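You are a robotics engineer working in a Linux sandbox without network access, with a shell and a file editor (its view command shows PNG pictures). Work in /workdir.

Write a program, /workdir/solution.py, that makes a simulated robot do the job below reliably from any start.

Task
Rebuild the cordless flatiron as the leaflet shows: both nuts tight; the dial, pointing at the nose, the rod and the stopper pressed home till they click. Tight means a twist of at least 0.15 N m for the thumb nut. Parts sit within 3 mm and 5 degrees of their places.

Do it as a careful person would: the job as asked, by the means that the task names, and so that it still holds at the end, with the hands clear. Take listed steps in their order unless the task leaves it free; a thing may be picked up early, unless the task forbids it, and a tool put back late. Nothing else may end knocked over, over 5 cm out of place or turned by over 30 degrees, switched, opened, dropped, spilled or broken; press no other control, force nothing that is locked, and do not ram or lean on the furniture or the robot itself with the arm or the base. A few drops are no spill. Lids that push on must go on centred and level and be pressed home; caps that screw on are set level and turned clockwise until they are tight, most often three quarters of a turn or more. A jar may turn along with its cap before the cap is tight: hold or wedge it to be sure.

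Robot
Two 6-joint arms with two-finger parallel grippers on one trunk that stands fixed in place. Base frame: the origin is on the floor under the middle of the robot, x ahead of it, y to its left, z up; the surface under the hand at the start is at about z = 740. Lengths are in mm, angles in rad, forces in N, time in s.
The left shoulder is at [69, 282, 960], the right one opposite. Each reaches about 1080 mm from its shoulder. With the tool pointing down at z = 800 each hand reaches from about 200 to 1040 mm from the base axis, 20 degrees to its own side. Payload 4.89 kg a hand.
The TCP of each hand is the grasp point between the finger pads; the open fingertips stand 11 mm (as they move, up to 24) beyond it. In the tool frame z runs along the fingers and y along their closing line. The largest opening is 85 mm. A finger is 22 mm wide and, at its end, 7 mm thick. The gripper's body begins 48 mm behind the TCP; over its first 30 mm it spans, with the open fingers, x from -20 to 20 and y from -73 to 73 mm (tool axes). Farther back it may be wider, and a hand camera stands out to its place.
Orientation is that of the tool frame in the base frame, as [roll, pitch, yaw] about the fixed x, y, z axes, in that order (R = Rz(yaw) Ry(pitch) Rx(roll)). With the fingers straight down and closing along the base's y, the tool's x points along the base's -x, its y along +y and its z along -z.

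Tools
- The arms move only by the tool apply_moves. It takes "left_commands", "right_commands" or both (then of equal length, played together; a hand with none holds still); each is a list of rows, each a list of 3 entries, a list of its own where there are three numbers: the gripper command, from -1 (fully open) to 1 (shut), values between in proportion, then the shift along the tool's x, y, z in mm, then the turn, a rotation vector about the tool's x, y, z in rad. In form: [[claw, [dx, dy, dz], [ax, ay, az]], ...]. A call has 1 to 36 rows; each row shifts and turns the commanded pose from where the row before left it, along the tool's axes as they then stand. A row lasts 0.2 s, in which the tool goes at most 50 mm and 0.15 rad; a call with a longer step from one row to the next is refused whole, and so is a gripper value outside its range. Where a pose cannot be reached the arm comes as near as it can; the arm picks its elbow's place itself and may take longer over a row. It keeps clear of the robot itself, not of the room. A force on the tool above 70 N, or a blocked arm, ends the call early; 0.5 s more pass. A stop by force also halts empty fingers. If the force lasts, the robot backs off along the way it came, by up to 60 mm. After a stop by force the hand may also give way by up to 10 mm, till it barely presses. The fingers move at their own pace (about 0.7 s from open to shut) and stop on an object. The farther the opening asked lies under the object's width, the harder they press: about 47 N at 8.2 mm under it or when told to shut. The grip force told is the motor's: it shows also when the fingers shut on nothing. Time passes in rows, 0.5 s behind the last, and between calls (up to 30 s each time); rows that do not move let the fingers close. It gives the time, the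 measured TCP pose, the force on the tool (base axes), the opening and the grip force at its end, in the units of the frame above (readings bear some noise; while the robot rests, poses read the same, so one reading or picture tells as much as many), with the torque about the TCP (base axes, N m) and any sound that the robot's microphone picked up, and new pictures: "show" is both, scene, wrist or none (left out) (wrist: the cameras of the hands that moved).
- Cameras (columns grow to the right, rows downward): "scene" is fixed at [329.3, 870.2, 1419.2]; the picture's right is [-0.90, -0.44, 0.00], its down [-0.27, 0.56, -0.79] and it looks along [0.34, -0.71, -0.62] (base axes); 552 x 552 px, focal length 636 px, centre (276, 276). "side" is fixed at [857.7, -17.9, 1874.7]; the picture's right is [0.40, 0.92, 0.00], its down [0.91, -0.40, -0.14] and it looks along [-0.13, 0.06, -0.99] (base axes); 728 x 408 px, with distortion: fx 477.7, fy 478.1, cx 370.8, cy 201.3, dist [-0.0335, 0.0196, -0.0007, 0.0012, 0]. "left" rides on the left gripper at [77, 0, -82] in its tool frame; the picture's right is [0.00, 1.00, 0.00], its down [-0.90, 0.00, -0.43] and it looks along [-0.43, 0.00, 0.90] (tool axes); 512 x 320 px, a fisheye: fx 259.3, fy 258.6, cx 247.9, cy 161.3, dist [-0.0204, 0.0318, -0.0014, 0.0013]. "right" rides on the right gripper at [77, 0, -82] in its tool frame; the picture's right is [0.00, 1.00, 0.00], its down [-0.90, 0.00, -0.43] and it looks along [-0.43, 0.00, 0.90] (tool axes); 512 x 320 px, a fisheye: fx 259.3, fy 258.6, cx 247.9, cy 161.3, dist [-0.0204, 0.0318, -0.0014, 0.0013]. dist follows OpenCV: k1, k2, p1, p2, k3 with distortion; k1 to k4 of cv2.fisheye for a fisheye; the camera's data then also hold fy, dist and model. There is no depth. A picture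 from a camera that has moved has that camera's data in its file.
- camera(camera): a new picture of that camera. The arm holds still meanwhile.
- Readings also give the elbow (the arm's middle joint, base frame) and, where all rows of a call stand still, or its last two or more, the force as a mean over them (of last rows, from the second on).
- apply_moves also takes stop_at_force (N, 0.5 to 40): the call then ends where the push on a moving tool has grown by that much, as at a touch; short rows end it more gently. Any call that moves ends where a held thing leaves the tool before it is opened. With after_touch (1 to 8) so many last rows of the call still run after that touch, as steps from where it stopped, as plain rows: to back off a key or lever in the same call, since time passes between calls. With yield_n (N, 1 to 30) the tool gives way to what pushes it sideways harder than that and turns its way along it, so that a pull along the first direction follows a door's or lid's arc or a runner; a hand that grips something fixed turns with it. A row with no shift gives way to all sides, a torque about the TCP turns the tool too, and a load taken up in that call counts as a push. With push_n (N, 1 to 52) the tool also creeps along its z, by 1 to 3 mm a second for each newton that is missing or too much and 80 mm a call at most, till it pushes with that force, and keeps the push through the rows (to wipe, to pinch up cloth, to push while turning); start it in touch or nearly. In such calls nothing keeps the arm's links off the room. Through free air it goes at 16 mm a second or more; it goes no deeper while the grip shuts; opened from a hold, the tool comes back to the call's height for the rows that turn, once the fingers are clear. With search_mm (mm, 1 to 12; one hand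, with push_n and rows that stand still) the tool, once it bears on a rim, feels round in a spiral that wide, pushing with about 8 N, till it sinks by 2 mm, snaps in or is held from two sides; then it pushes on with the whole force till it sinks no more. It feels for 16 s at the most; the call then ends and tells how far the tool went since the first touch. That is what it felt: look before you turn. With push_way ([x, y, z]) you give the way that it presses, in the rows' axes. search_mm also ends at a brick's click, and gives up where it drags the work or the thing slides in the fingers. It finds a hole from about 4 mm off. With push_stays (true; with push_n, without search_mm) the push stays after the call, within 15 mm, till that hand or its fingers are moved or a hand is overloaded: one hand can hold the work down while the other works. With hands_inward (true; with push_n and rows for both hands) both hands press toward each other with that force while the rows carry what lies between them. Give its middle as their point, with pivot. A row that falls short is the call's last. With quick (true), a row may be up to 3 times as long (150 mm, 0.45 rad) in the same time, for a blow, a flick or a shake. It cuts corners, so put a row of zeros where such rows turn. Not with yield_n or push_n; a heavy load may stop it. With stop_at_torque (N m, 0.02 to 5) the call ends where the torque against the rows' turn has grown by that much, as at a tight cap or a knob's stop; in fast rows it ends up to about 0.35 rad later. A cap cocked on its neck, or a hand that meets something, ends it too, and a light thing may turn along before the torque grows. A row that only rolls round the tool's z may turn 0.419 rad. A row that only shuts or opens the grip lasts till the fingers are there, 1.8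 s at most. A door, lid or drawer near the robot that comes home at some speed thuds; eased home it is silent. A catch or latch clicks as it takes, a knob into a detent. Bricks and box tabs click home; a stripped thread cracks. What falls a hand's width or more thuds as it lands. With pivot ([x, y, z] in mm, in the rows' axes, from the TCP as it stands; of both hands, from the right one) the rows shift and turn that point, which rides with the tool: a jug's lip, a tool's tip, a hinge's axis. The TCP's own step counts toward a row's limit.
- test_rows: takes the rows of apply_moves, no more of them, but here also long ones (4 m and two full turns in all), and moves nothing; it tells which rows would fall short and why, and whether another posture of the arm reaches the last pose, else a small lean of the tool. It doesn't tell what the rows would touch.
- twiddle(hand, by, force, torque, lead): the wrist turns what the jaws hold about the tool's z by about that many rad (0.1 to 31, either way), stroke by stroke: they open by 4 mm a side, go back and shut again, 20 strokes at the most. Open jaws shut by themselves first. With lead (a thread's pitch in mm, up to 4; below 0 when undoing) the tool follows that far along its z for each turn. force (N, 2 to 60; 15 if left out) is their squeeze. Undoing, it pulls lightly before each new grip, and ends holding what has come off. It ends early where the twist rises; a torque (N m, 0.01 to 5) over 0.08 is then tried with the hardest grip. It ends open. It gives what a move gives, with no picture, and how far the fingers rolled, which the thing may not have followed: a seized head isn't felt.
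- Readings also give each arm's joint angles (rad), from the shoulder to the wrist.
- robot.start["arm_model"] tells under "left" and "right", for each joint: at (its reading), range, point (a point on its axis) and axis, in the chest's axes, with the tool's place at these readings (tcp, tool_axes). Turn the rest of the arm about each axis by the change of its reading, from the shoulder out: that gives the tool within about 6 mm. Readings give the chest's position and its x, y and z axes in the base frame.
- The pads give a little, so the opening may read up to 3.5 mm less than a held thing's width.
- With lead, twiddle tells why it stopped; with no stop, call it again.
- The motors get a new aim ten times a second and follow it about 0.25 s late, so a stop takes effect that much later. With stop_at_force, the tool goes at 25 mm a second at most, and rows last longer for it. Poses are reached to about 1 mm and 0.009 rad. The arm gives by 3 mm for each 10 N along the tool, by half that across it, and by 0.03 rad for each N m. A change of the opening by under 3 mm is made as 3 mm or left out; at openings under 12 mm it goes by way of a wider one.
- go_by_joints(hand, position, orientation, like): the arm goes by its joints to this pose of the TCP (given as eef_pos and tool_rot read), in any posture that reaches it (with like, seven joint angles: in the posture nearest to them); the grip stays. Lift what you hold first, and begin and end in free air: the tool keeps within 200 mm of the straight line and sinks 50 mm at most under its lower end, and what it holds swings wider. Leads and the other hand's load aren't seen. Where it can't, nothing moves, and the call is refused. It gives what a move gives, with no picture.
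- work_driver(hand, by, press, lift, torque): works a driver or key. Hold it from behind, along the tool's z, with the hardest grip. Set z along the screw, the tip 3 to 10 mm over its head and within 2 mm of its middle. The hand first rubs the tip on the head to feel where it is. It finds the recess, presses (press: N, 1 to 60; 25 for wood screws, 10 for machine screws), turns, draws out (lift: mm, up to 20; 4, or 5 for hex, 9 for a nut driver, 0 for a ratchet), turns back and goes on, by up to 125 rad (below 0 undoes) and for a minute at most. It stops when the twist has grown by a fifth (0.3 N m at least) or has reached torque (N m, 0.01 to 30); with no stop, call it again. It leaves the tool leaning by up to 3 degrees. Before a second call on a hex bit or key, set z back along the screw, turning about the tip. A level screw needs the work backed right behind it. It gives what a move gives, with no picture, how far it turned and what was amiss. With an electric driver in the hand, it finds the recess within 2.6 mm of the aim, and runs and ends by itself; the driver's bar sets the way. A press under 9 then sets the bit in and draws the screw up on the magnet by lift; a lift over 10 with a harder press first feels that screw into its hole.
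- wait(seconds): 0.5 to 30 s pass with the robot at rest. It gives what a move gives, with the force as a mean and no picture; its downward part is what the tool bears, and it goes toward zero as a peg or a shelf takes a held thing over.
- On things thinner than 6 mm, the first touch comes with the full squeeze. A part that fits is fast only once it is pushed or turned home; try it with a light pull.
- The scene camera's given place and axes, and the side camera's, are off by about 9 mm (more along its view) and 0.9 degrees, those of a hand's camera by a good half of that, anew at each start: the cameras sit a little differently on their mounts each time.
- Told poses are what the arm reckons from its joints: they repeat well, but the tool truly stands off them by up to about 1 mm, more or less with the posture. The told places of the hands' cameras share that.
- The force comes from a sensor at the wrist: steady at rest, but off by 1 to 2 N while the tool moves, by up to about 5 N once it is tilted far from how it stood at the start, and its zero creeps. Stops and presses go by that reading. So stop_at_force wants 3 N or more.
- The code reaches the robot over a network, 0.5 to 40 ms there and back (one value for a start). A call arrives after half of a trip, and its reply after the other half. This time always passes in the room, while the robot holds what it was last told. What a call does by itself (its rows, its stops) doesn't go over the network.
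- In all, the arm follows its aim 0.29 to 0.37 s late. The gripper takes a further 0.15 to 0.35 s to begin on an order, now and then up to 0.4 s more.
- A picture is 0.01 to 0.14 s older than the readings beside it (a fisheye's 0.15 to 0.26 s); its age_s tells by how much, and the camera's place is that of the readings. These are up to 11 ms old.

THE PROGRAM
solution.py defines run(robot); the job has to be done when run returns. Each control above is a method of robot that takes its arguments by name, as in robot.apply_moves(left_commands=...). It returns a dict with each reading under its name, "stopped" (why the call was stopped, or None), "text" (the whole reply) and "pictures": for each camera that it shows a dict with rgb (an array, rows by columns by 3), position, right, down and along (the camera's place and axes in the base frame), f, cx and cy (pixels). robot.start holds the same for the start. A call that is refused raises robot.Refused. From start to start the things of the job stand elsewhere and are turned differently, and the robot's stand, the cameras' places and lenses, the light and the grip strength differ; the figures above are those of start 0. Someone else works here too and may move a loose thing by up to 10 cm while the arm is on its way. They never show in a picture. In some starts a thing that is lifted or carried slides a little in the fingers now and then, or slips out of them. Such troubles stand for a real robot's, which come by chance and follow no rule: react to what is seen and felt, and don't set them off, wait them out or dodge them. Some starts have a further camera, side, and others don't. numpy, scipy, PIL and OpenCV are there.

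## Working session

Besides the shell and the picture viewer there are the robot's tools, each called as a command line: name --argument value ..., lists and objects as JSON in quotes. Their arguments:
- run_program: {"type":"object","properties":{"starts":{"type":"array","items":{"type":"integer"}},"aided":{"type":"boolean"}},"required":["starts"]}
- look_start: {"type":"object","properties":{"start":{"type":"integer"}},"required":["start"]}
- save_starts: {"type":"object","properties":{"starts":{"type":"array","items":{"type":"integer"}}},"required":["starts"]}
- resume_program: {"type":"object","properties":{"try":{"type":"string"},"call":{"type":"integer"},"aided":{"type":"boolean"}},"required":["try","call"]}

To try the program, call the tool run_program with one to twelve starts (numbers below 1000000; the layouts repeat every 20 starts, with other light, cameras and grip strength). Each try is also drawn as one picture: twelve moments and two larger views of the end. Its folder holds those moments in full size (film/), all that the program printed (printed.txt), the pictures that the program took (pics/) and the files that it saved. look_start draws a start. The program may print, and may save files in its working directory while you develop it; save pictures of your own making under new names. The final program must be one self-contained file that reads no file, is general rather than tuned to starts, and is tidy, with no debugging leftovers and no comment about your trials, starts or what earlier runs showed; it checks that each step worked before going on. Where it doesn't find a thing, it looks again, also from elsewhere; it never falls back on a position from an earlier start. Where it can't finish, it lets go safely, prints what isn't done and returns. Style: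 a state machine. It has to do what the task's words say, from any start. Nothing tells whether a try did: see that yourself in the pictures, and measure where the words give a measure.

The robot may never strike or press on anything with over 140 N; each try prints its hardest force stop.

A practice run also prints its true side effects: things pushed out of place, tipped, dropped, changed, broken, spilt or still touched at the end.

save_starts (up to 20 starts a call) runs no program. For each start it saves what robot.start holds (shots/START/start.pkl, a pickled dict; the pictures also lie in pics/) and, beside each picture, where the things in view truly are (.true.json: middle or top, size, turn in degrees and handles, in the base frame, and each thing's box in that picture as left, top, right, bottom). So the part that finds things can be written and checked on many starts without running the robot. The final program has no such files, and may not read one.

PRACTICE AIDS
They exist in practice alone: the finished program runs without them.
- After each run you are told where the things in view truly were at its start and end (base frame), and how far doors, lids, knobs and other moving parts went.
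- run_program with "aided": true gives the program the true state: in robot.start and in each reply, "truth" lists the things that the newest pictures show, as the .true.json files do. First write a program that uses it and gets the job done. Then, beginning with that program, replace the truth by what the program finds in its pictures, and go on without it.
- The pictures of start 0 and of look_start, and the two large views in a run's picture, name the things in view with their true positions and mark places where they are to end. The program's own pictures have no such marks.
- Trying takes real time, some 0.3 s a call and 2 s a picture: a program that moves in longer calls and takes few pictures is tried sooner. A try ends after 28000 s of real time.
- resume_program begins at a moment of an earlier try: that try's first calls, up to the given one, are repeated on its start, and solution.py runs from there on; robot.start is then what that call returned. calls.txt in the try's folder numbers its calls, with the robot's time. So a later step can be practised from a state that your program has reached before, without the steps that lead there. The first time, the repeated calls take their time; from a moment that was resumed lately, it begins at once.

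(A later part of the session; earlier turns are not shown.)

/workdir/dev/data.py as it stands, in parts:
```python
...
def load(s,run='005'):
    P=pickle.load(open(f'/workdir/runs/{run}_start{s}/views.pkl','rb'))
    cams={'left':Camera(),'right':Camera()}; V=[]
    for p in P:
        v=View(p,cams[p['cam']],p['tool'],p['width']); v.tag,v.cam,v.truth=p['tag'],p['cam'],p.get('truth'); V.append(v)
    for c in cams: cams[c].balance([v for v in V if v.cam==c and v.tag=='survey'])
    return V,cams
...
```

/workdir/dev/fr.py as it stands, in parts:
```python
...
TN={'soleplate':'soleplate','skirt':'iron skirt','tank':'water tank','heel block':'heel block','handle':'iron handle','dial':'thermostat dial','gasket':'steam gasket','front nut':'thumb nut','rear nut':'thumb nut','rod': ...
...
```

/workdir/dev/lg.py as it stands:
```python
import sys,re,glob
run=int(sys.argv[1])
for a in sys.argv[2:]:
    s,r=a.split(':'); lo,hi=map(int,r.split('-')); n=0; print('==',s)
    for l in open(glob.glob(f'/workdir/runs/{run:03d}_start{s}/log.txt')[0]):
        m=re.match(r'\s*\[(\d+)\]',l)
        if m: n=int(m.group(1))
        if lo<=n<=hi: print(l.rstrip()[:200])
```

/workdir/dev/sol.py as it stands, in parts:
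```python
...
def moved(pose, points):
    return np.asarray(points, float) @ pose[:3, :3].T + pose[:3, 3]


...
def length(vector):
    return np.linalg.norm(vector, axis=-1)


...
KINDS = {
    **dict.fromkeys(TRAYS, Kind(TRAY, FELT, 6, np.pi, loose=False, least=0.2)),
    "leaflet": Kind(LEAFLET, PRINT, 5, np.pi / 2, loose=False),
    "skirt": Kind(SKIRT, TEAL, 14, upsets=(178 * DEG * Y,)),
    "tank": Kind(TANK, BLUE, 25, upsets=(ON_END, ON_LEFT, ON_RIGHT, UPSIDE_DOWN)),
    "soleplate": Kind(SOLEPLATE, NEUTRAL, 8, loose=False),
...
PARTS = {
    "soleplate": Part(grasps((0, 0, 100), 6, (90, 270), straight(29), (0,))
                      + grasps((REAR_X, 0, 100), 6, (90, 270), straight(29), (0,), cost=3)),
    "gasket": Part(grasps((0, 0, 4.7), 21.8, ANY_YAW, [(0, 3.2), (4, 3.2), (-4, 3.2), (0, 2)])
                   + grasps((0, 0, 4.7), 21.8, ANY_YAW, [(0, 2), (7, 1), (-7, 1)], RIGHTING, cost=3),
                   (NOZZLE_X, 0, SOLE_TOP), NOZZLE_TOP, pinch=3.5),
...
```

```bash
cd /workdir/dev; python lg.py 11 308:425-470; python sm.py 11 60 | grep -v "stopper r: stage" | sed 's/the \(right\|left\) arm stopped on its way: //' | cut -c1-110
```

```text
== 308
[425] t=994 cpu=45 FIND stopper l
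  SETBACK find (missing)
[430] t=1005 cpu=47 SEARCH stopper r
[435] t=1016 cpu=48 FIND stopper l
  found [490.1  -9.6 749.4] yaw -113.49 tilt 92.0 score 0.47 err [-262.9  294.4   -5.6] true yaw -2.0 tilt 92
[440] t=1027 cpu=50 PLAN stopper r
  SETBACK plan the fingers cannot get at the stopper
[440] t=1027 cpu=72 RECOVER stopper r
[441] t=1052 cpu=72 FIND stopper r
  found [498.    0.5 749.4] yaw -61.42 tilt 92.0 score 0.77 err [-255.   304.5   -5.6] true yaw -2.0 tilt 92
[445] t=1056 cpu=74 PLAN stopper r
  SETBACK plan the fingers cannot get at the stopper
[445] t=1056 cpu=90 RECOVER stopper r
[446] t=1075 cpu=90 FIND stopper r
  found [488.8   4.6 768.4] yaw -26.81 tilt 92.0 score 0.32 err [-264.2  308.6   13.4] true yaw -2.0 tilt 92
[450] t=1079 cpu=92 PLAN stopper r
  plan SET_DOWN pitch -90 cost 4.9 yaw 153.19 lee 0
[450] t=1079 cpu=96 GRIP stopper r
  SETBACK grip the stopper has moved
[452] t=1092 cpu=96 RECOVER stopper r
[453] t=1093 cpu=96 FIND stopper r
  found [496.2   1.1 766.4] yaw 47.74 tilt 92.0 score 0.34 err [-256.8  305.1   11.4] true yaw -2.0 tilt 92
[457] t=1100 cpu=98 PLAN stopper r
  SETBACK plan the fingers cannot get at the stopper
[457] t=1100 cpu=116 RECOVER stopper r
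[458] t=1122 cpu=117 FIND stopper r
  found [495.1   1.  768.4] yaw 33.38 tilt 92.0 score 0.29 err [-257.9  305.    13.4] true yaw -2.0 tilt 92
[462] t=1128 cpu=118 PLAN stopper r
  SETBACK plan the fingers cannot get at the stopper
[462] t=1128 cpu=145 RECOVER stopper r
[463] t=1158 cpu=145 FIND stopper r
  found [495.3   1.2 768.4] yaw 31.17 tilt 92.0 score 0.29 err [-257.7  305.2   13.4] true yaw -2.0 tilt 92
[467] t=1164 cpu=146 PLAN stopper r
  SETBACK plan the fingers cannot get at the stopper
[467] t=1164 cpu=175 RECOVER stopper r
[468] t=1195 cpu=175 FIND stopper r
  found [495.    1.2 768.4] yaw 31.82 tilt 92.0 score 0.3 err [-258.   305.2   13.4] true yaw -2.0 tilt 92
== start300 [238] t=365 cpu=53 FINISH skirt l twiddle 
   [83] MOUNT gasket r: heard: thud
   [83] MOUNT gasket r: DROPPED at [128. -89. 155.]
   [90] FIND gasket r: (missing)
   [98] PLAN gasket r: stage -135
   [118] PLAN gasket r: stage -45
   [180] MOUNT skirt l: DROPPED at [ 66.  -1. 155.]
   [189] CHECK skirt l: the iron is not where it was
   [193] CHECK skirt l: the iron is not where it was
   [198] CHECK skirt l: the iron is not where it was
   [202] CHECK skirt l: the iron is not where it was
   [207] CHECK skirt l: the iron is not where it was
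   [211] CHECK skirt l: the iron is not where it was
   [216] CHECK skirt l: the iron is not where it was
   [220] CHECK skirt l: the iron is not where it was
   [225] CHECK skirt l: the iron is not where it was
   [229] CHECK skirt l: the iron is not where it was
   [234] CHECK skirt l: the iron is not where it was
== start301 [939] t=1695 cpu=128 FINISH  r twiddle 17.8 15.7 4.43T 17.9 15.7 4.62T
   [74] PLAN gasket r: stage 0
   [101] MOUNT gasket r: DROPPED at [  27. -160.   74.]
   [106] FIND gasket r: (missing)
   [114] PLAN gasket r: stage -135
   [134] PLAN gasket r: stage -45
   [190] MOUNT skirt l: heard: thud | stoppe
   [190] MOUNT skirt l: the held thing left the tool
   [198] FIND skirt l: (missing)
   [249] MOUNT dial r: DROPPED at [  87. -168.   72.]
   [254] FIND dial r: (missing)
   [315] MOUNT heel block l: the held thing left the tool
   [319] FIND heel block l: (missing)
   [406] MOUNT handle r: the held thing left the tool
   [410] FIND handle r: (missing)
   [418] PLAN handle r: stage 0
   [445] MOUNT handle r: heard: thud
   [445] MOUNT handle r: DROPPED at [ 74.  -0. 176.]
   [454] CHECK handle r: the handle does not show on the iron
   [458] FIND handle r: (missing)
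   [475] MOUNT handle r: the handle has slid in the fingers
   [487] GRIP handle r: the handle did not come up
   [497] FIND handle r: (missing)
   [505] GRIP handle r: the handle has moved
   [875] SET_DOWN stopper r: GIVEN UP
   [885] PLAN rod r: nudge
== start302 [917] t=1720 cpu=120 FINISH  r twiddle 17.8 15.7 4.50T 17.9 15.7 6.31T
   [76] PLAN gasket r: nudge
   [100] MOUNT gasket r: DROPPED at [  25. -364.   80.]
   [105] FIND gasket r: (missing)
   [113] PLAN gasket r: stage 0
   [175] MOUNT skirt l: DROPPED at [ 52. 159.  82.]
   [180] FIND skirt l: (missing)
   [190] PLAN skirt l: stage 0
   [211] GRIP skirt r: the skirt did not come up
   [224] FIND skirt r: (missing)
   [242] MOUNT skirt r: the skirt has slid in the fingers
   [269] MOUNT skirt r: the held thing left the tool
   [273] FIND skirt r: (missing)
   [281] PLAN skirt r: stage 0
   [333] MOUNT dial r: DROPPED at [  95. -170.   74.]
   [338] FIND dial r: (missing)
   [490] MOUNT front nut r: DROPPED at [  37. -199.   87.]
   [495] FIND front nut r: (missing)
   [825] SET_DOWN stopper r: GIVEN UP
   [835] PLAN rod r: stage -84
   [855] PLAN rod r: stage -135
== start303 [779] t=1490 cpu=129 SET_DOWN rear nut r twiddle 17.8 15.7 4.38T
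   [149] MOUNT dial r: search [2.5, -1.3, -12.8]
   [149] MOUNT dial r: the dial did not go down into its place
   [167] CHECK dial r: the dial does not show on the iron
   [171] FIND dial r: (missing)
   [175] FIND dial r: (missing)
   [185] FIND dial r: (missing)
   [195] FIND dial r: (missing)
   [207] GRIP dial r: the dial has moved
   [214] PLAN dial r: stage 45
   [214] GRIP dial r: the dial has moved
   [221] PLAN dial r: the fingers cannot get at the dial
   [222] FIND dial r: (missing)
   [230] FIND dial r: (missing)
   [240] FIND dial r: (missing)
   [249] FIND dial l: (missing)
   [262] PLAN dial r: the fingers cannot get at the dial
   [263] FIND dial r: (missing)
   [272] FIND dial l: (missing)
   [282] FIND dial l: (missing)
   [291] FIND dial r: (missing)
   [299] FIND dial r: (missing)
   [307] FIND dial r: (missing)
   [320] FIND dial l: (missing)
   [328] FIND dial l: (missing)
   [332] SEARCH dial l: the dial is nowhere to be seen
   [333] CHECK dial l: the dial does not show on the iron
   [338] FIND dial l: (missing)
   [351] PLAN dial r: stage -135
   [351] GRIP dial r: the dial has moved
   [354] FIND dial r: (missing)
   [363] FIND dial l: (missing)
   [381] PLAN dial l: the fingers cannot get at the dial
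   [381] PLAN dial l: GIVEN UP
   [394] MOUNT heel block l: heard: thud
   [394] MOUNT heel block l: DROPPED at [ 95. 129. 175.]
   [401] FIND heel block l: (missing)
   [450] MOUNT tank l: heard: thud
   [450] MOUNT tank l: DROPPED at [ 53. 172. 170.]
   [457] FIND tank l: (missing)
   [535] MOUNT front nut r: DROPPED at [ -1.  -0. 151.]
   [575] PLAN rear nut r: stage -12
   [602] MOUNT rear nut r: heard: thud
   [602] MOUNT rear nut r: DROPPED at [148.  -0. 150.]
   [611] CHECK rear nut r: the rear nut does not show on the iron
   [615] FIND rear nut r: (missing)
   [623] PLAN rear nut r: stage -45
   [650] MOUNT rear nut r: search [-0.2, -0.7, 0.0]
   [650] MOUNT rear nut r: the rear nut did not go down into its place
   [665] MOUNT rear nut r: search [0.0, 0.1, 0.0]
   [665] MOUNT rear nut r: the rear nut did not go down into its place
   [700] MOUNT rear nut r: search [0.0, -0.7, 0.0]
   [700] MOUNT rear nut r: the rear nut did not go down into its place
   [715] MOUNT rear nut r: search [-0.2, -0.5, 0.0]
   [715] MOUNT rear nut r: the rear nut did not go down into its place
   [750] MOUNT rear nut r: search [-0.1, -0.6, 0.0]
   [750] MOUNT rear nut r: the rear nut did not go down into its place
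   [765] MOUNT rear nut r: search [0.0, 0.0, 0.0]
   [765] MOUNT rear nut r: the rear nut did not go down into its place
== start304 [839] t=1582 cpu=103 FINISH  r twiddle 17.8 15.7 4.41T 17.9 15.7 5.30T
   [74] GRIP gasket r: the fingers did not close on the gasket
   [159] MOUNT dial r: DROPPED at [  88. -160.   75.]
   [164] FIND dial r: (missing)
   [172] PLAN dial r: stage 0
   [243] MOUNT heel block l: DROPPED at [161. 350. 131.]
   [248] FIND heel block l: (missing)
   [295] MOUNT tank l: DROPPED at [  5. 160.  88.]
   [300] FIND tank l: (missing)
   [308] PLAN tank l: stage 0
   [385] PLAN front nut r: nudge
   [461] MOUNT rear nut r: DROPPED at [ 166. -134.   70.]
   [466] FIND rear nut r: (missing)
   [474] PLAN rear nut r: stage -135
   [492] PLAN rear nut r: stage -45
   [781] SET_DOWN stopper r: GIVEN UP
   [791] PLAN rod r: nudge
== start305 [771] t=1509 cpu=127 FINISH  r twiddle 17.9 15.7 4.41T 17.9 15.7 4.24T
   [73] GRIP gasket r: the gasket did not come up
   [86] FIND gasket r: (missing)
   [169] MOUNT dial r: DROPPED at [  79. -159.   73.]
   [174] FIND dial r: (missing)
   [182] PLAN dial r: stage 0
   [287] MOUNT tank l: DROPPED at [ 65. 168. 169.]
   [294] FIND tank l: (missing)
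   [344] MOUNT handle r: heard: thud
   [344] MOUNT handle r: DROPPED at [ 71. -42. 176.]
   [353] FIND handle r: (missing)
   [361] PLAN handle r: nudge
   [404] PLAN front nut r: nudge
   [475] MOUNT rear nut r: DROPPED at [ 146. -229.   70.]
   [480] FIND rear nut r: (missing)
   [488] PLAN rear nut r: stage 0
   [554] FIND stopper r: (missing)
   [558] FIND stopper r: (missing)
   [571] PLAN stopper l: the fingers cannot get at the stopper
   [576] PLAN stopper l: the fingers cannot get at the stopper
   [580] PLAN stopper l: the fingers cannot get at the stopper
   [585] PLAN stopper l: the fingers cannot get at the stopper
   [585] FIND stopper l: (missing)
   [598] PLAN stopper r: nudge
   [609] PLAN stopper r: the fingers cannot get at the stopper
   [613] GRIP stopper r: the stopper has moved
   [702] SET_DOWN stopper r: GIVEN UP
   [712] PLAN rod r: stage -84
== start306 [967] t=1832 cpu=124 FINISH  r twiddle 17.8 15.7 4.43T 17.9 15.7 5.04T
   [80] MOUNT gasket r: DROPPED at [  28. -160.   74.]
   [85] FIND gasket r: (missing)
   [93] PLAN gasket r: stage 0
   [120] MOUNT gasket r: search [-0.4, 0.1, 0.0]
   [144] GRIP skirt l: the skirt has moved
   [159] MOUNT skirt l: heard: thud
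   [159] MOUNT skirt l: DROPPED at [ 67.   1. 156.]
   [168] CHECK skirt l: the skirt does not show on the iron
   [172] FIND skirt l: (missing)
   [181] PLAN skirt r: stage 0
   [227] PLAN dial r: nudge
   [248] MOUNT dial r: heard: thud
   [248] MOUNT dial r: DROPPED at [ 86.  -1. 119.]
   [257] CHECK dial r: the dial does not show on the iron
   [262] FIND dial r: (missing)
   [356] MOUNT tank l: DROPPED at [  5. 160.  89.]
   [361] FIND tank l: (missing)
   [438] MOUNT front nut r: DROPPED at [  -1. -159.   77.]
   [443] FIND front nut r: (missing)
   [501] PLAN rear nut r: nudge
   [522] MOUNT rear nut r: heard: thud
   [522] MOUNT rear nut r: DROPPED at [147.  -0. 150.]
   [531] CHECK rear nut r: the rear nut does not show on the iron
   [535] FIND rear nut r: (missing)
   [543] PLAN rear nut r: stage -135
   [560] PLAN rear nut r: stage -45
   [850] SET_DOWN stopper r: GIVEN UP
   [856] FIND rod r: (missing)
   [874] PLAN rod r: nudge
   [888] PLAN rod r: stage -90
   [914] MOUNT rod r: DROPPED at [  -3. -202.   99.]
   [919] FIND rod r: (missing)
== start307 [872] t=1625 cpu=97 FINISH  r twiddle 17.8 15.7 4.41T 17.8 15.7 6.30T
   [86] MOUNT gasket r: DROPPED at [  29. -159.   75.]
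   [91] FIND gasket r: (missing)
   [143] MOUNT skirt l: the held thing left the tool
   [147] FIND skirt l: (missing)
   [194] MOUNT dial r: search [-1.6, -3.7, -1.7]
   [194] MOUNT dial r: the dial did not go down into its place
   [301] MOUNT tank l: the held thing left the tool
   [305] FIND tank l: (missing)
   [313] PLAN tank l: stage -45
   [343] MOUNT tank l: the tank has slid in the fingers
   [420] PLAN front nut r: nudge
   [444] MOUNT front nut r: DROPPED at [   2. -160.   77.]
   [449] FIND front nut r: (missing)
   [526] MOUNT rear nut r: DROPPED at [148. -89. 157.]
   [533] FIND rear nut r: (missing)
   [808] SET_DOWN stopper r: GIVEN UP
   [818] PLAN rod r: nudge
== start308 [614] t=1464 cpu=226 FINISH  r twiddle 17.8 15.7 4.38T 17.9 15.7 4.50T
   [250] MOUNT handle r: DROPPED at [  74. -159.   75.]
   [255] FIND handle r: (missing)
   [263] PLAN handle r: stage 0
   [420] FIND stopper r: (missing)
   [425] FIND stopper l: (missing)
   [440] PLAN stopper r: the fingers cannot get at the stopper
   [445] PLAN stopper r: the fingers cannot get at the stopper
   [450] GRIP stopper r: the stopper has moved
   [457] PLAN stopper r: the fingers cannot get at the stopper
   [462] PLAN stopper r: the fingers cannot get at the stopper
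   [467] PLAN stopper r: the fingers cannot get at the stopper
   [472] PLAN stopper r: the fingers cannot get at the stopper
   [473] FIND stopper r: (missing)
   [495] SET_DOWN stopper r: the held thing left the tool
   [499] FIND stopper r: (missing)
   [514] SET_DOWN stopper r: the held thing left the tool
   [518] FIND stopper r: (missing)
   [533] SET_DOWN stopper r: GIVEN UP
   [552] MOUNT rod r: heard: thud
   [552] MOUNT rod r: DROPPED at [ 13.  -1. 181.]
   [561] CHECK rod r: the rod does not show on the iron
   [566] FIND rod r: (missing)
   [581] MOUNT rod r: search [-0.4, 0.1, -0.1]
== start309 [947] t=1775 cpu=142 FINISH  r twiddle 17.8 15.7 4.39T 17.9 15.7 6.30T
   [73] GRIP gasket r: the fingers met something on their way to the gasket
   [87] GRIP gasket r: the fingers met something on their way to the gasket
   [98] GRIP gasket r: the fingers met something on their way to the gasket
   [109] GRIP gasket r: the fingers met something on their way to the gasket
   [120] GRIP gasket r: the fingers met something on their way to the gasket
   [132] GRIP gasket r: the fingers met something on their way to the gasket
   [143] GRIP gasket r: the fingers met something on their way to the gasket
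   [165] MOUNT gasket r: DROPPED at [  21. -189.   75.]
   [170] FIND gasket r: (missing)
   [217] MOUNT skirt l: the held thing left the tool
   [221] FIND skirt l: (missing)
   [229] PLAN skirt l: stage 0
   [291] MOUNT dial r: heard: thud
   [291] MOUNT dial r: DROPPED at [ 134. -132.  154.]
   [298] FIND dial r: (missing)
   [347] PLAN heel block l: nudge
   [371] MOUNT heel block l: DROPPED at [ 63. 307.  85.]
   [376] FIND heel block l: (missing)
   [459] MOUNT handle r: the held thing left the tool
   [463] FIND handle r: (missing)
   [471] PLAN handle r: stage 0
   [498] MOUNT handle r: DROPPED at [  71. -161.   77.]
   [503] FIND handle r: (missing)
   [552] MOUNT front nut r: DROPPED at [  -3. -160.   76.]
   [557] FIND front nut r: (missing)
   [624] PLAN rear nut r: nudge
   [694] PLAN stopper r: nudge
   [707] GRIP stopper r: the stopper has moved
   [714] GRIP stopper r: the stopper has moved
   [877] SET_DOWN stopper r: GIVEN UP
   [887] PLAN rod r: stage -90
== start310 [795] t=1495 cpu=89 FINISH  r twiddle 17.8 15.7 4.50T 17.9 15.7 5.18T
   [190] MOUNT heel block l: DROPPED at [153. 187. 100.]
   [195] FIND heel block l: (missing)
   [244] MOUNT tank l: DROPPED at [139. 465.  76.]
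   [249] FIND tank l: (missing)
   [257] PLAN tank l: stage 0
   [348] MOUNT front nut r: heard: thud
   [348] MOUNT front nut r: DROPPED at [ 24. -33. 176.]
   [357] FIND front nut r: (missing)
   [431] MOUNT rear nut r: DROPPED at [ 147. -159.   78.]
   [436] FIND rear nut r: (missing)
   [707] SET_DOWN stopper r: GIVEN UP
   [717] PLAN rod r: stage -84
   [746] MOUNT rod r: DROPPED at [ -50. -143.   98.]
   [751] FIND rod r: (missing)
== start311 [829] t=1575 cpu=94 FINISH  r twiddle 17.8 15.7 4.43T 17.9 15.7 5.02T
   [76] PLAN gasket r: nudge
   [126] MOUNT skirt l: DROPPED at [ 65. 160.  82.]
   [131] FIND skirt l: (missing)
   [139] GRIP skirt l: the skirt did not come up
   [152] FIND skirt l: (missing)
   [196] MOUNT dial r: DROPPED at [  84. -194.   73.]
   [201] FIND dial r: (missing)
   [293] MOUNT tank l: DROPPED at [  4. 159.  88.]
   [298] FIND tank l: (missing)
   [370] PLAN front nut r: nudge
   [392] MOUNT front nut r: DROPPED at [  33. -190.   88.]
   [397] FIND front nut r: (missing)
   [415] MOUNT front nut r: the front nut has slid in the fingers
   [439] MOUNT front nut r: the front nut has slid in the fingers
   [561] PLAN stopper r: nudge
   [764] SET_DOWN stopper r: GIVEN UP
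   [774] PLAN rod r: nudge
```

```bash
cd /workdir/dev; python lg.py 11 310:495-545 | grep -v "^    "; python lg.py 11 303:138-168 307:183-225 309:69-90
```

```text
== 310
[497] t=1066 cpu=52 PLAN stopper r
  plan SET_DOWN pitch -90 cost 6.3 yaw 14.5 lee 0
[497] t=1066 cpu=53 GRIP stopper r
[504] t=1078 cpu=53 SET_DOWN stopper r
[510] t=1088 cpu=53 FIND stopper r
  found [ 408.  -239.9  749.4] yaw 179.89 tilt 92.0 score 0.64 err [0.  0.1 0.4] true yaw -74.0 tilt 93
[514] t=1092 cpu=55 PLAN stopper r
  plan SET_DOWN pitch -90 cost 2.8 yaw -0.11 lee 0
[514] t=1092 cpu=56 GRIP stopper r
[524] t=1106 cpu=56 SET_DOWN stopper r
[530] t=1115 cpu=56 FIND stopper r
  found [ 408.6 -240.   749.4] yaw -179.25 tilt 92.0 score 0.64 err [ 0.6 -0.   0.4] true yaw -73.0 tilt 93
[534] t=1119 cpu=57 PLAN stopper r
  plan SET_DOWN pitch -90 cost 2.8 yaw 0.75 lee 0
[534] t=1119 cpu=58 GRIP stopper r
[541] t=1131 cpu=58 SET_DOWN stopper r
== 303
[139] t=224 cpu=28 PLAN dial r
  plan MOUNT pitch 0 cost 0.0 yaw -23.43 lee 0
[139] t=224 cpu=28 GRIP dial r
    [142]  z 803.2 F [-0.3  0.4 -0.4] w 59.2 g 0.0
    [147] {'stop_at_force': 7} z 770.7 F [ 0.1 -0.5 -0.2] w 59.2 g 0.0
    [148]  z 770.8 F [ 0.1 -0.5  0.1] w 42.0 g 41.2
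[149] t=237 cpu=29 MOUNT dial r
  load [-1.   0.1 -0.3] r [0.1 0.1 0.3] 0.79 err [-1.7  0.1  0.6] true yaw 0.0 tilt 0
  load [-1.   0.1 -0.3] r [0.1 0.1 0.3] 0.79 err [-1.6  0.2  0.7] true yaw 0.0 tilt 0
  iron [551.7   0.7 740. ] -0.81 0.72 err [-0.3 -0.  -0. ] true yaw -1.0 tilt 0
  load [-1.   0.1 -0.3] r [0.1 0.1 0.3] 0.79 err [-0.9 -0.4  0.7] true yaw 0.0 tilt 0
  iron [551.6   1.  740. ] -0.93 0.71 err [-0.4  0.2  0. ] true yaw -1.0 tilt 0
    [157]  z 815.5 F [-0.3 -0.4 -0.2] w 31.6 g 0.1
    [161] {'stop_at_force': 9} z 806.0 F [-0.1 -0.3  0.7] w 32.0 g 0.8 stopped in row 13:
    [162] {'push_n': 7} z 805.9 F [-0.8 -0.1  7.3] w 32.0 g 0.5
    [163] {'push_n': 12, 'search_mm': 4} z 793.4 F [-0.3 -0.6  1.3] w 31.6 g 0.1 the right tool went since the first touch: [2.5, -1.3, -12.8] | stopped in row 3: it sank and bears again, or is held f
    [164] {'push_n': 7} z 793.3 F [-2.4 -1.8  8.4] w 32.0 g 0.5
  SETBACK mount the dial did not go down into its place
[164] t=270 cpu=29 RECOVER dial r
    [165]  z 793.4 F [-0.5  0.2 -1.1] w 58.8 g 0.1
    [167]  z 829.2 F [-0.6  0.3 -1.4] w 85.2 g 0.0
[167] t=274 cpu=29 CHECK dial r
  iron [551.2   1.1 740. ] -0.88 0.65 err [-0.8  0.4 -0. ] true yaw -1.0 tilt 0
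  seated [0.5 0.3 0.4] r[-0.1  0.4 -6.1] 0.13 err [  5.7  20.1 -13.3] true yaw -80.0 tilt 90
  SETBACK check the dial does not show on the iron
== 307
[187] t=280 cpu=32 PLAN dial r
  plan MOUNT pitch 0 cost 0.0 yaw -36.65 lee 0
[187] t=280 cpu=32 GRIP dial r
    [190]  z 803.3 F [-0.6  0.  -0.4] w 59.1 g 0.0
    [192] {'stop_at_force': 7} z 771.1 F [ 0.4 -0.4  0.8] w 59.1 g 0.1
    [193]  z 771.2 F [-0.1 -0.4  0.7] w 42.0 g 39.6
[194] t=290 cpu=32 MOUNT dial r
  load [-0.8  0.7  0.1] r [-0.  -0.1  0.4] 0.74 err [-0.2  1.1  0.6] true yaw 0.0 tilt 0
  load [-0.8  0.7  0.1] r [-0.  -0.1  0.6] 0.76 err [-0.3  1.1  0.2] true yaw 0.0 tilt 0
  iron [536.1  51.  740. ] -0.06 0.54 err [-0.9 -0.  -0. ] true yaw -1.0 tilt 0
  load [-0.8  0.7  0.1] r [-0.  -0.1  0.6] 0.76 err [ 0.3  1.  -0.2] true yaw 1.0 tilt 0
  iron [536.3  50.5 740. ] -0.7 0.65 err [-0.7 -1.1 -0. ] true yaw -1.0 tilt 0
    [202]  z 837.0 F [-0.4 -0.4  0.5] w 31.5 g 0.0
    [206] {'stop_at_force': 9} z 807.2 F [-0.6 -0.5  0.6] w 32.1 g 0.2 stopped in row 31:
    [207] {'push_n': 7} z 807.2 F [-1.2 -1.   6.5] w 32.1 g 0.3
    [208] {'push_n': 12, 'search_mm': 4} z 805.6 F [2.  0.1 7.8] w 32.1 g 1.8 the right tool went since the first touch: [-1.6, -3.7, -1.7]
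    [209] {'push_n': 7} z 805.6 F [2.7 0.6 7.5] w 32.4 g 1.5
  SETBACK mount the dial did not go down into its place
[209] t=330 cpu=33 RECOVER dial r
    [210]  z 806.0 F [-0.2 -0.4  0.1] w 58.8 g 0.0
    [212]  z 892.5 F [-0.2 -0.3 -0.8] w 84.9 g 0.0
[212] t=335 cpu=33 CHECK dial r
  iron [538.3  50.7 740. ] -0.61 0.59 err [-0.7 -0.8 -0. ] true yaw 0.0 tilt 0
  seated [ 0.3 -0.4  3.2] r[-0.7  1.6 10.3] 0.65 err [-0.3 -1.5  1.5] true yaw 9.0 tilt 0
[216] t=340 cpu=33 PLAN dial r
  plan MOUNT pitch 0 cost 0.0 yaw 39.7 lee 0
[216] t=340 cpu=33 GRIP dial r
    [219]  z 830.7 F [-0.7 -0.3 -0.7] w 58.8 g 0.0
    [224] {'stop_at_force': 7} z 797.2 F [-0.2 -0.3  0. ] w 58.8 g 0.0
    [225]  z 797.3 F [0.  0.3 0.6] w 42.0 g 41.7
== 309
[69] t=121 cpu=23 FIND gasket r
  found [ 561.5 -358.3  750.7] yaw 0.0 tilt 0.0 score 0.77 err [ 0.5 -0.3 -0.3] true yaw 170.0 tilt 0
[73] t=128 cpu=23 PLAN gasket r
  plan MOUNT pitch 0 cost 0.0 yaw 0.0 lee 0
[73] t=128 cpu=24 GRIP gasket r
    [76]  z 800.5 F [0.  0.2 0.5] w 40.3 g 0.1
    [81] {'stop_at_force': 7} z 780.3 F [-0.2  1.9  0. ] w 40.3 g 0.0 stopped in row 5:
  SETBACK grip the fingers met something on their way to the gasket
[81] t=140 cpu=24 RECOVER gasket r
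    [83]  z 820.1 F [-0.1  0.7  0.2] w 85.3 g 0.1
[83] t=142 cpu=24 FIND gasket r
  found [ 561.1 -358.7  750.7] yaw -0.0 tilt 0.0 score 0.79 err [ 0.1  0.3 -0.3] true yaw 170.0 tilt 0
[87] t=148 cpu=25 PLAN gasket r
  plan MOUNT pitch 0 cost 0.0 yaw 15.0 lee 0
[87] t=148 cpu=25 GRIP gasket r
    [90]  z 800.6 F [-0.5  0.4  0. ] w 40.3 g 0.0
```

```bash
cd /workdir/dev; export OMP_NUM_THREADS=1 OPENBLAS_NUM_THREADS=1; for n in stopper rod; do grep -h -A1 "GRIP $n" ../runs/010*/log.txt | grep "plan MOUNT" | awk '{print $4,$6,$10}' | sort | uniq -c; done; python rv.py 11 309:75 300:180-192 303:649-657
```

```text
      8 -40 7.0 0
      1 -40 7.0 5
      8 -45 3.5 0
```

View /workdir/m.png

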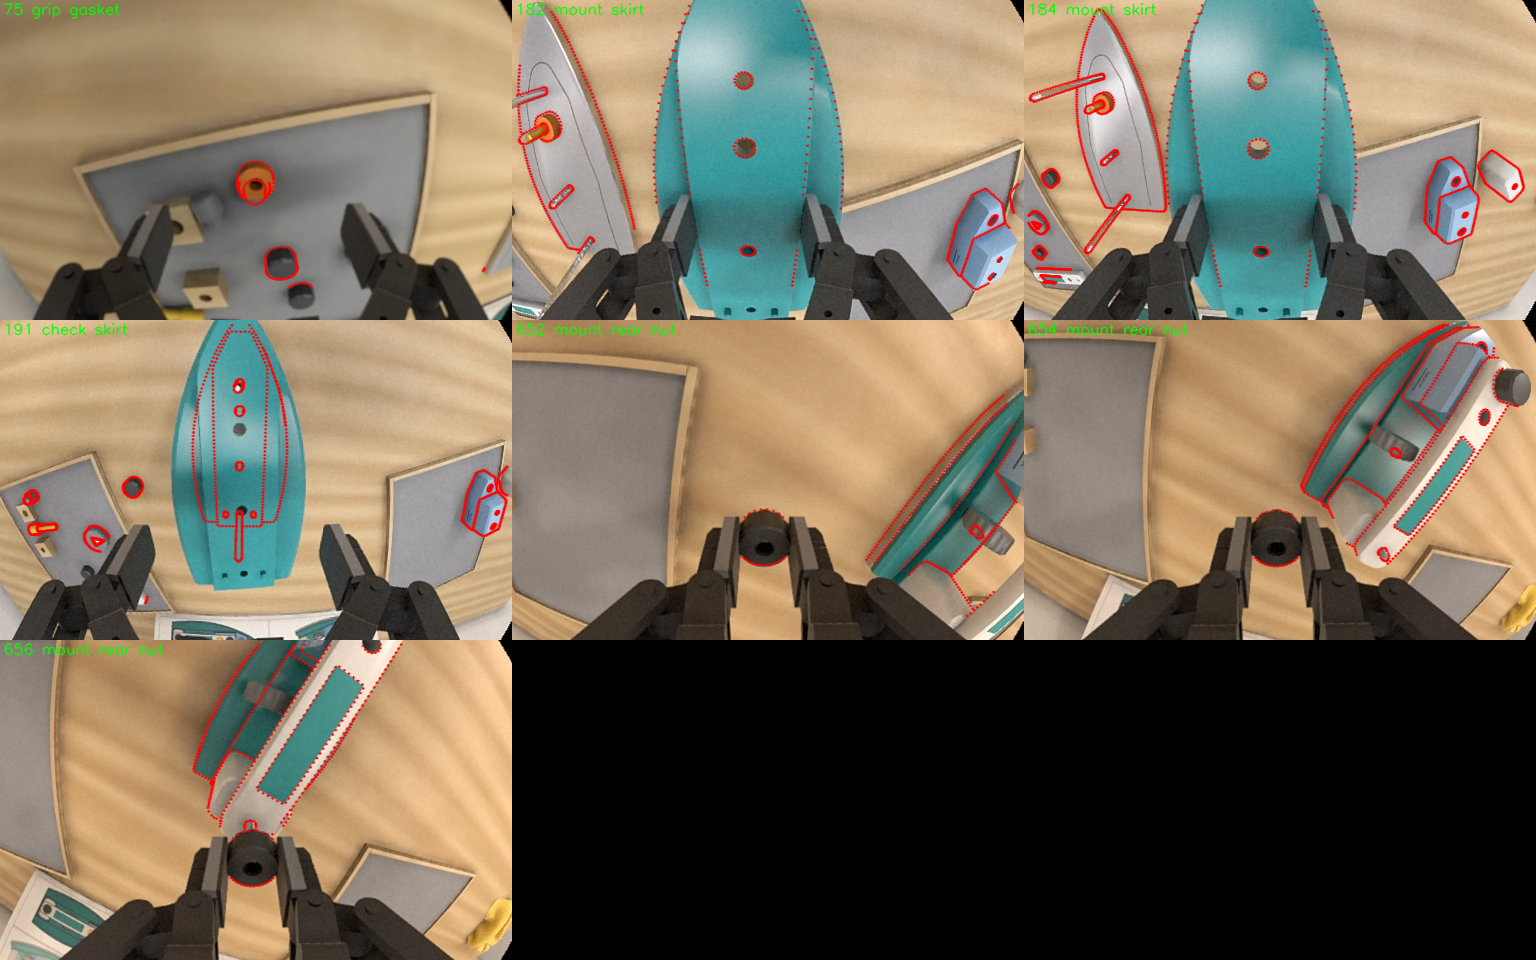

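```bash
cd /workdir/dev; export OMP_NUM_THREADS=1 OPENBLAS_NUM_THREADS=1; python lg.py 11 309:95-100 305:554-640 309:690-725 | grep "found\|plan\|==" | cut -c1-150; cat > s1.py <<'E'
from fr import *
for run,ss in ((10,(101,104,109,111,202,210,214,215,216,217,218,219)),(11,range(300,312))):
  for s in ss:
    P=pickle.load(open(f'/workdir/runs/{run:03d}_start{s}/views.pkl','rb')); T={}
    for p in P:
        for t in p['truth'] or []: T.setdefault((t['name'],tuple(np.round(np.array(t['centre'])/20))),t)
        if p['state']=='find': break
    out=[]
    for n in PARTS:
        if n not in p['things']: out.append(n+' unknown'); continue
        c=moved(p['things'][n][0],KINDS[n].shape.centre); e=min(length(c-t['centre']) for t in T.values() if t['name']==TN[n])
        if e>8: out.append(f"{n} off {e:.0f} at {c.round()} sc {p['things'][n][1]:.2f}")
    print(s,out,round(float(p['things'].get('stopper',(0,0))[1]),2))
E
python s1.py; python rv.py 11 308:421-440 305:555-571
```

```text
== 309
  plan MOUNT pitch 0 cost 0.0 yaw 30.0 lee 0
== 305
  found [911.  351.5 747.6] yaw 79.66 tilt 107.39 score 0.31 err [246.  768.5  -7.4] true yaw 84.0 tilt 92
  SETBACK plan the fingers cannot get at the stopper
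  found [907.  358.1 745.1] yaw -8.73 tilt 84.89 score 0.4 err [242.  775.1  -9.9] true yaw 84.0 tilt 92
  SETBACK plan the fingers cannot get at the stopper
  found [913.9 357.9 745.1] yaw -173.66 tilt 83.66 score 0.42 err [248.9 774.9  -9.9] true yaw 84.0 tilt 92
  SETBACK plan the fingers cannot get at the stopper
  found [912.2 353.7 745.1] yaw -80.03 tilt 106.72 score 0.3 err [247.2 770.7  -9.9] true yaw 84.0 tilt 92
  SETBACK plan the fingers cannot get at the stopper
  found [ 665.  -417.1  755.4] yaw -174.3 tilt 92.0 score 0.34 err [-0.  -0.1  0.4] true yaw 84.0 tilt 92
  plan NUDGE from [ 653.9 -439.2  776.7] by [10.1 37.7  0. ]
  found [ 766.7 -439.5  758.6] yaw -82.51 tilt 95.62 score 0.4 err [ 99.7 -58.5   3.6] true yaw -112.0 tilt 92
  SETBACK plan the fingers cannot get at the stopper
  found [ 669.2 -387.8  755.4] yaw 177.48 tilt 92.0 score 0.39 err [ 2.2 -6.8  0.4] true yaw -112.0 tilt 92
  plan SET_DOWN pitch -135 cost 2.0 yaw -2.52 lee 0
  found [ 667.1 -381.5  755.4] yaw 171.4 tilt 92.0 score 0.35 err [ 0.1 -0.5  0.4] true yaw -112.0 tilt 92
  plan SET_DOWN pitch -90 cost 2.8 yaw -8.6 lee 0
  found [ 495.8 -167.7  749.4] yaw -179.53 tilt 92.0 score 0.66 err [-0.2  0.3  0.4] true yaw -104.0 tilt 93
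  plan SET_DOWN pitch -90 cost 2.8 yaw 0.47 lee 0
== 309
  found [ 576.9 -384.9  755.4] yaw 16.18 tilt 92.0 score 0.48 err [-0.1  0.1  0.4] true yaw 108.0 tilt 93
  plan NUDGE from [ 557.  -404.7  776.7] by [38.2 38.2  0. ]
  found [ 683.5 -421.7  755.4] yaw -80.64 tilt 92.0 score 0.29 err [ 74.5 -71.7   0.4] true yaw 137.0 tilt 92
  plan SET_DOWN pitch -90 cost 4.2 yaw 99.36 lee inf
  found [ 614.7 -357.1  755.4] yaw 34.99 tilt 92.0 score 0.37 err [ 5.7 -7.1  0.4] true yaw 137.0 tilt 92
  plan SET_DOWN pitch -90 cost 2.8 yaw -145.01 lee 0
  found [ 611.6 -352.8  755.4] yaw 50.19 tilt 92.0 score 0.43 err [ 2.6 -2.8  0.4] true yaw 137.0 tilt 92
  plan SET_DOWN pitch -90 cost 2.8 yaw -129.81 lee 0
101 [] 0.63
104 [] 0.44
109 [] 0.42
111 ['heel block off 29 at [696. 412. 773.] sc 0.79'] 0.65
202 [] 0.35
210 [] 0.57
214 ['stopper off 334 at [ 892. -196.  749.] sc 0.42'] 0.42
215 [] 0.53
216 [] 0.45
217 [] 0.35
218 [] 0.53
219 [] 0.34
300 [] 0.5
301 [] 0.49
302 [] 0.45
303 [] 0.45
304 [] 0.5
305 ['stopper off 281 at [ 867. -221.  749.] sc 0.43'] 0.43
306 ['rod off 1083 at [610. 690. 748.] sc 0.40'] 0.51
307 [] 0.58
308 ['stopper off 588 at [801. 282. 755.] sc 0.33'] 0.33
309 ['stopper off 34 at [ 562. -359.  757.] sc 0.38'] 0.38
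310 [] 0.46
311 [] 0.71
```

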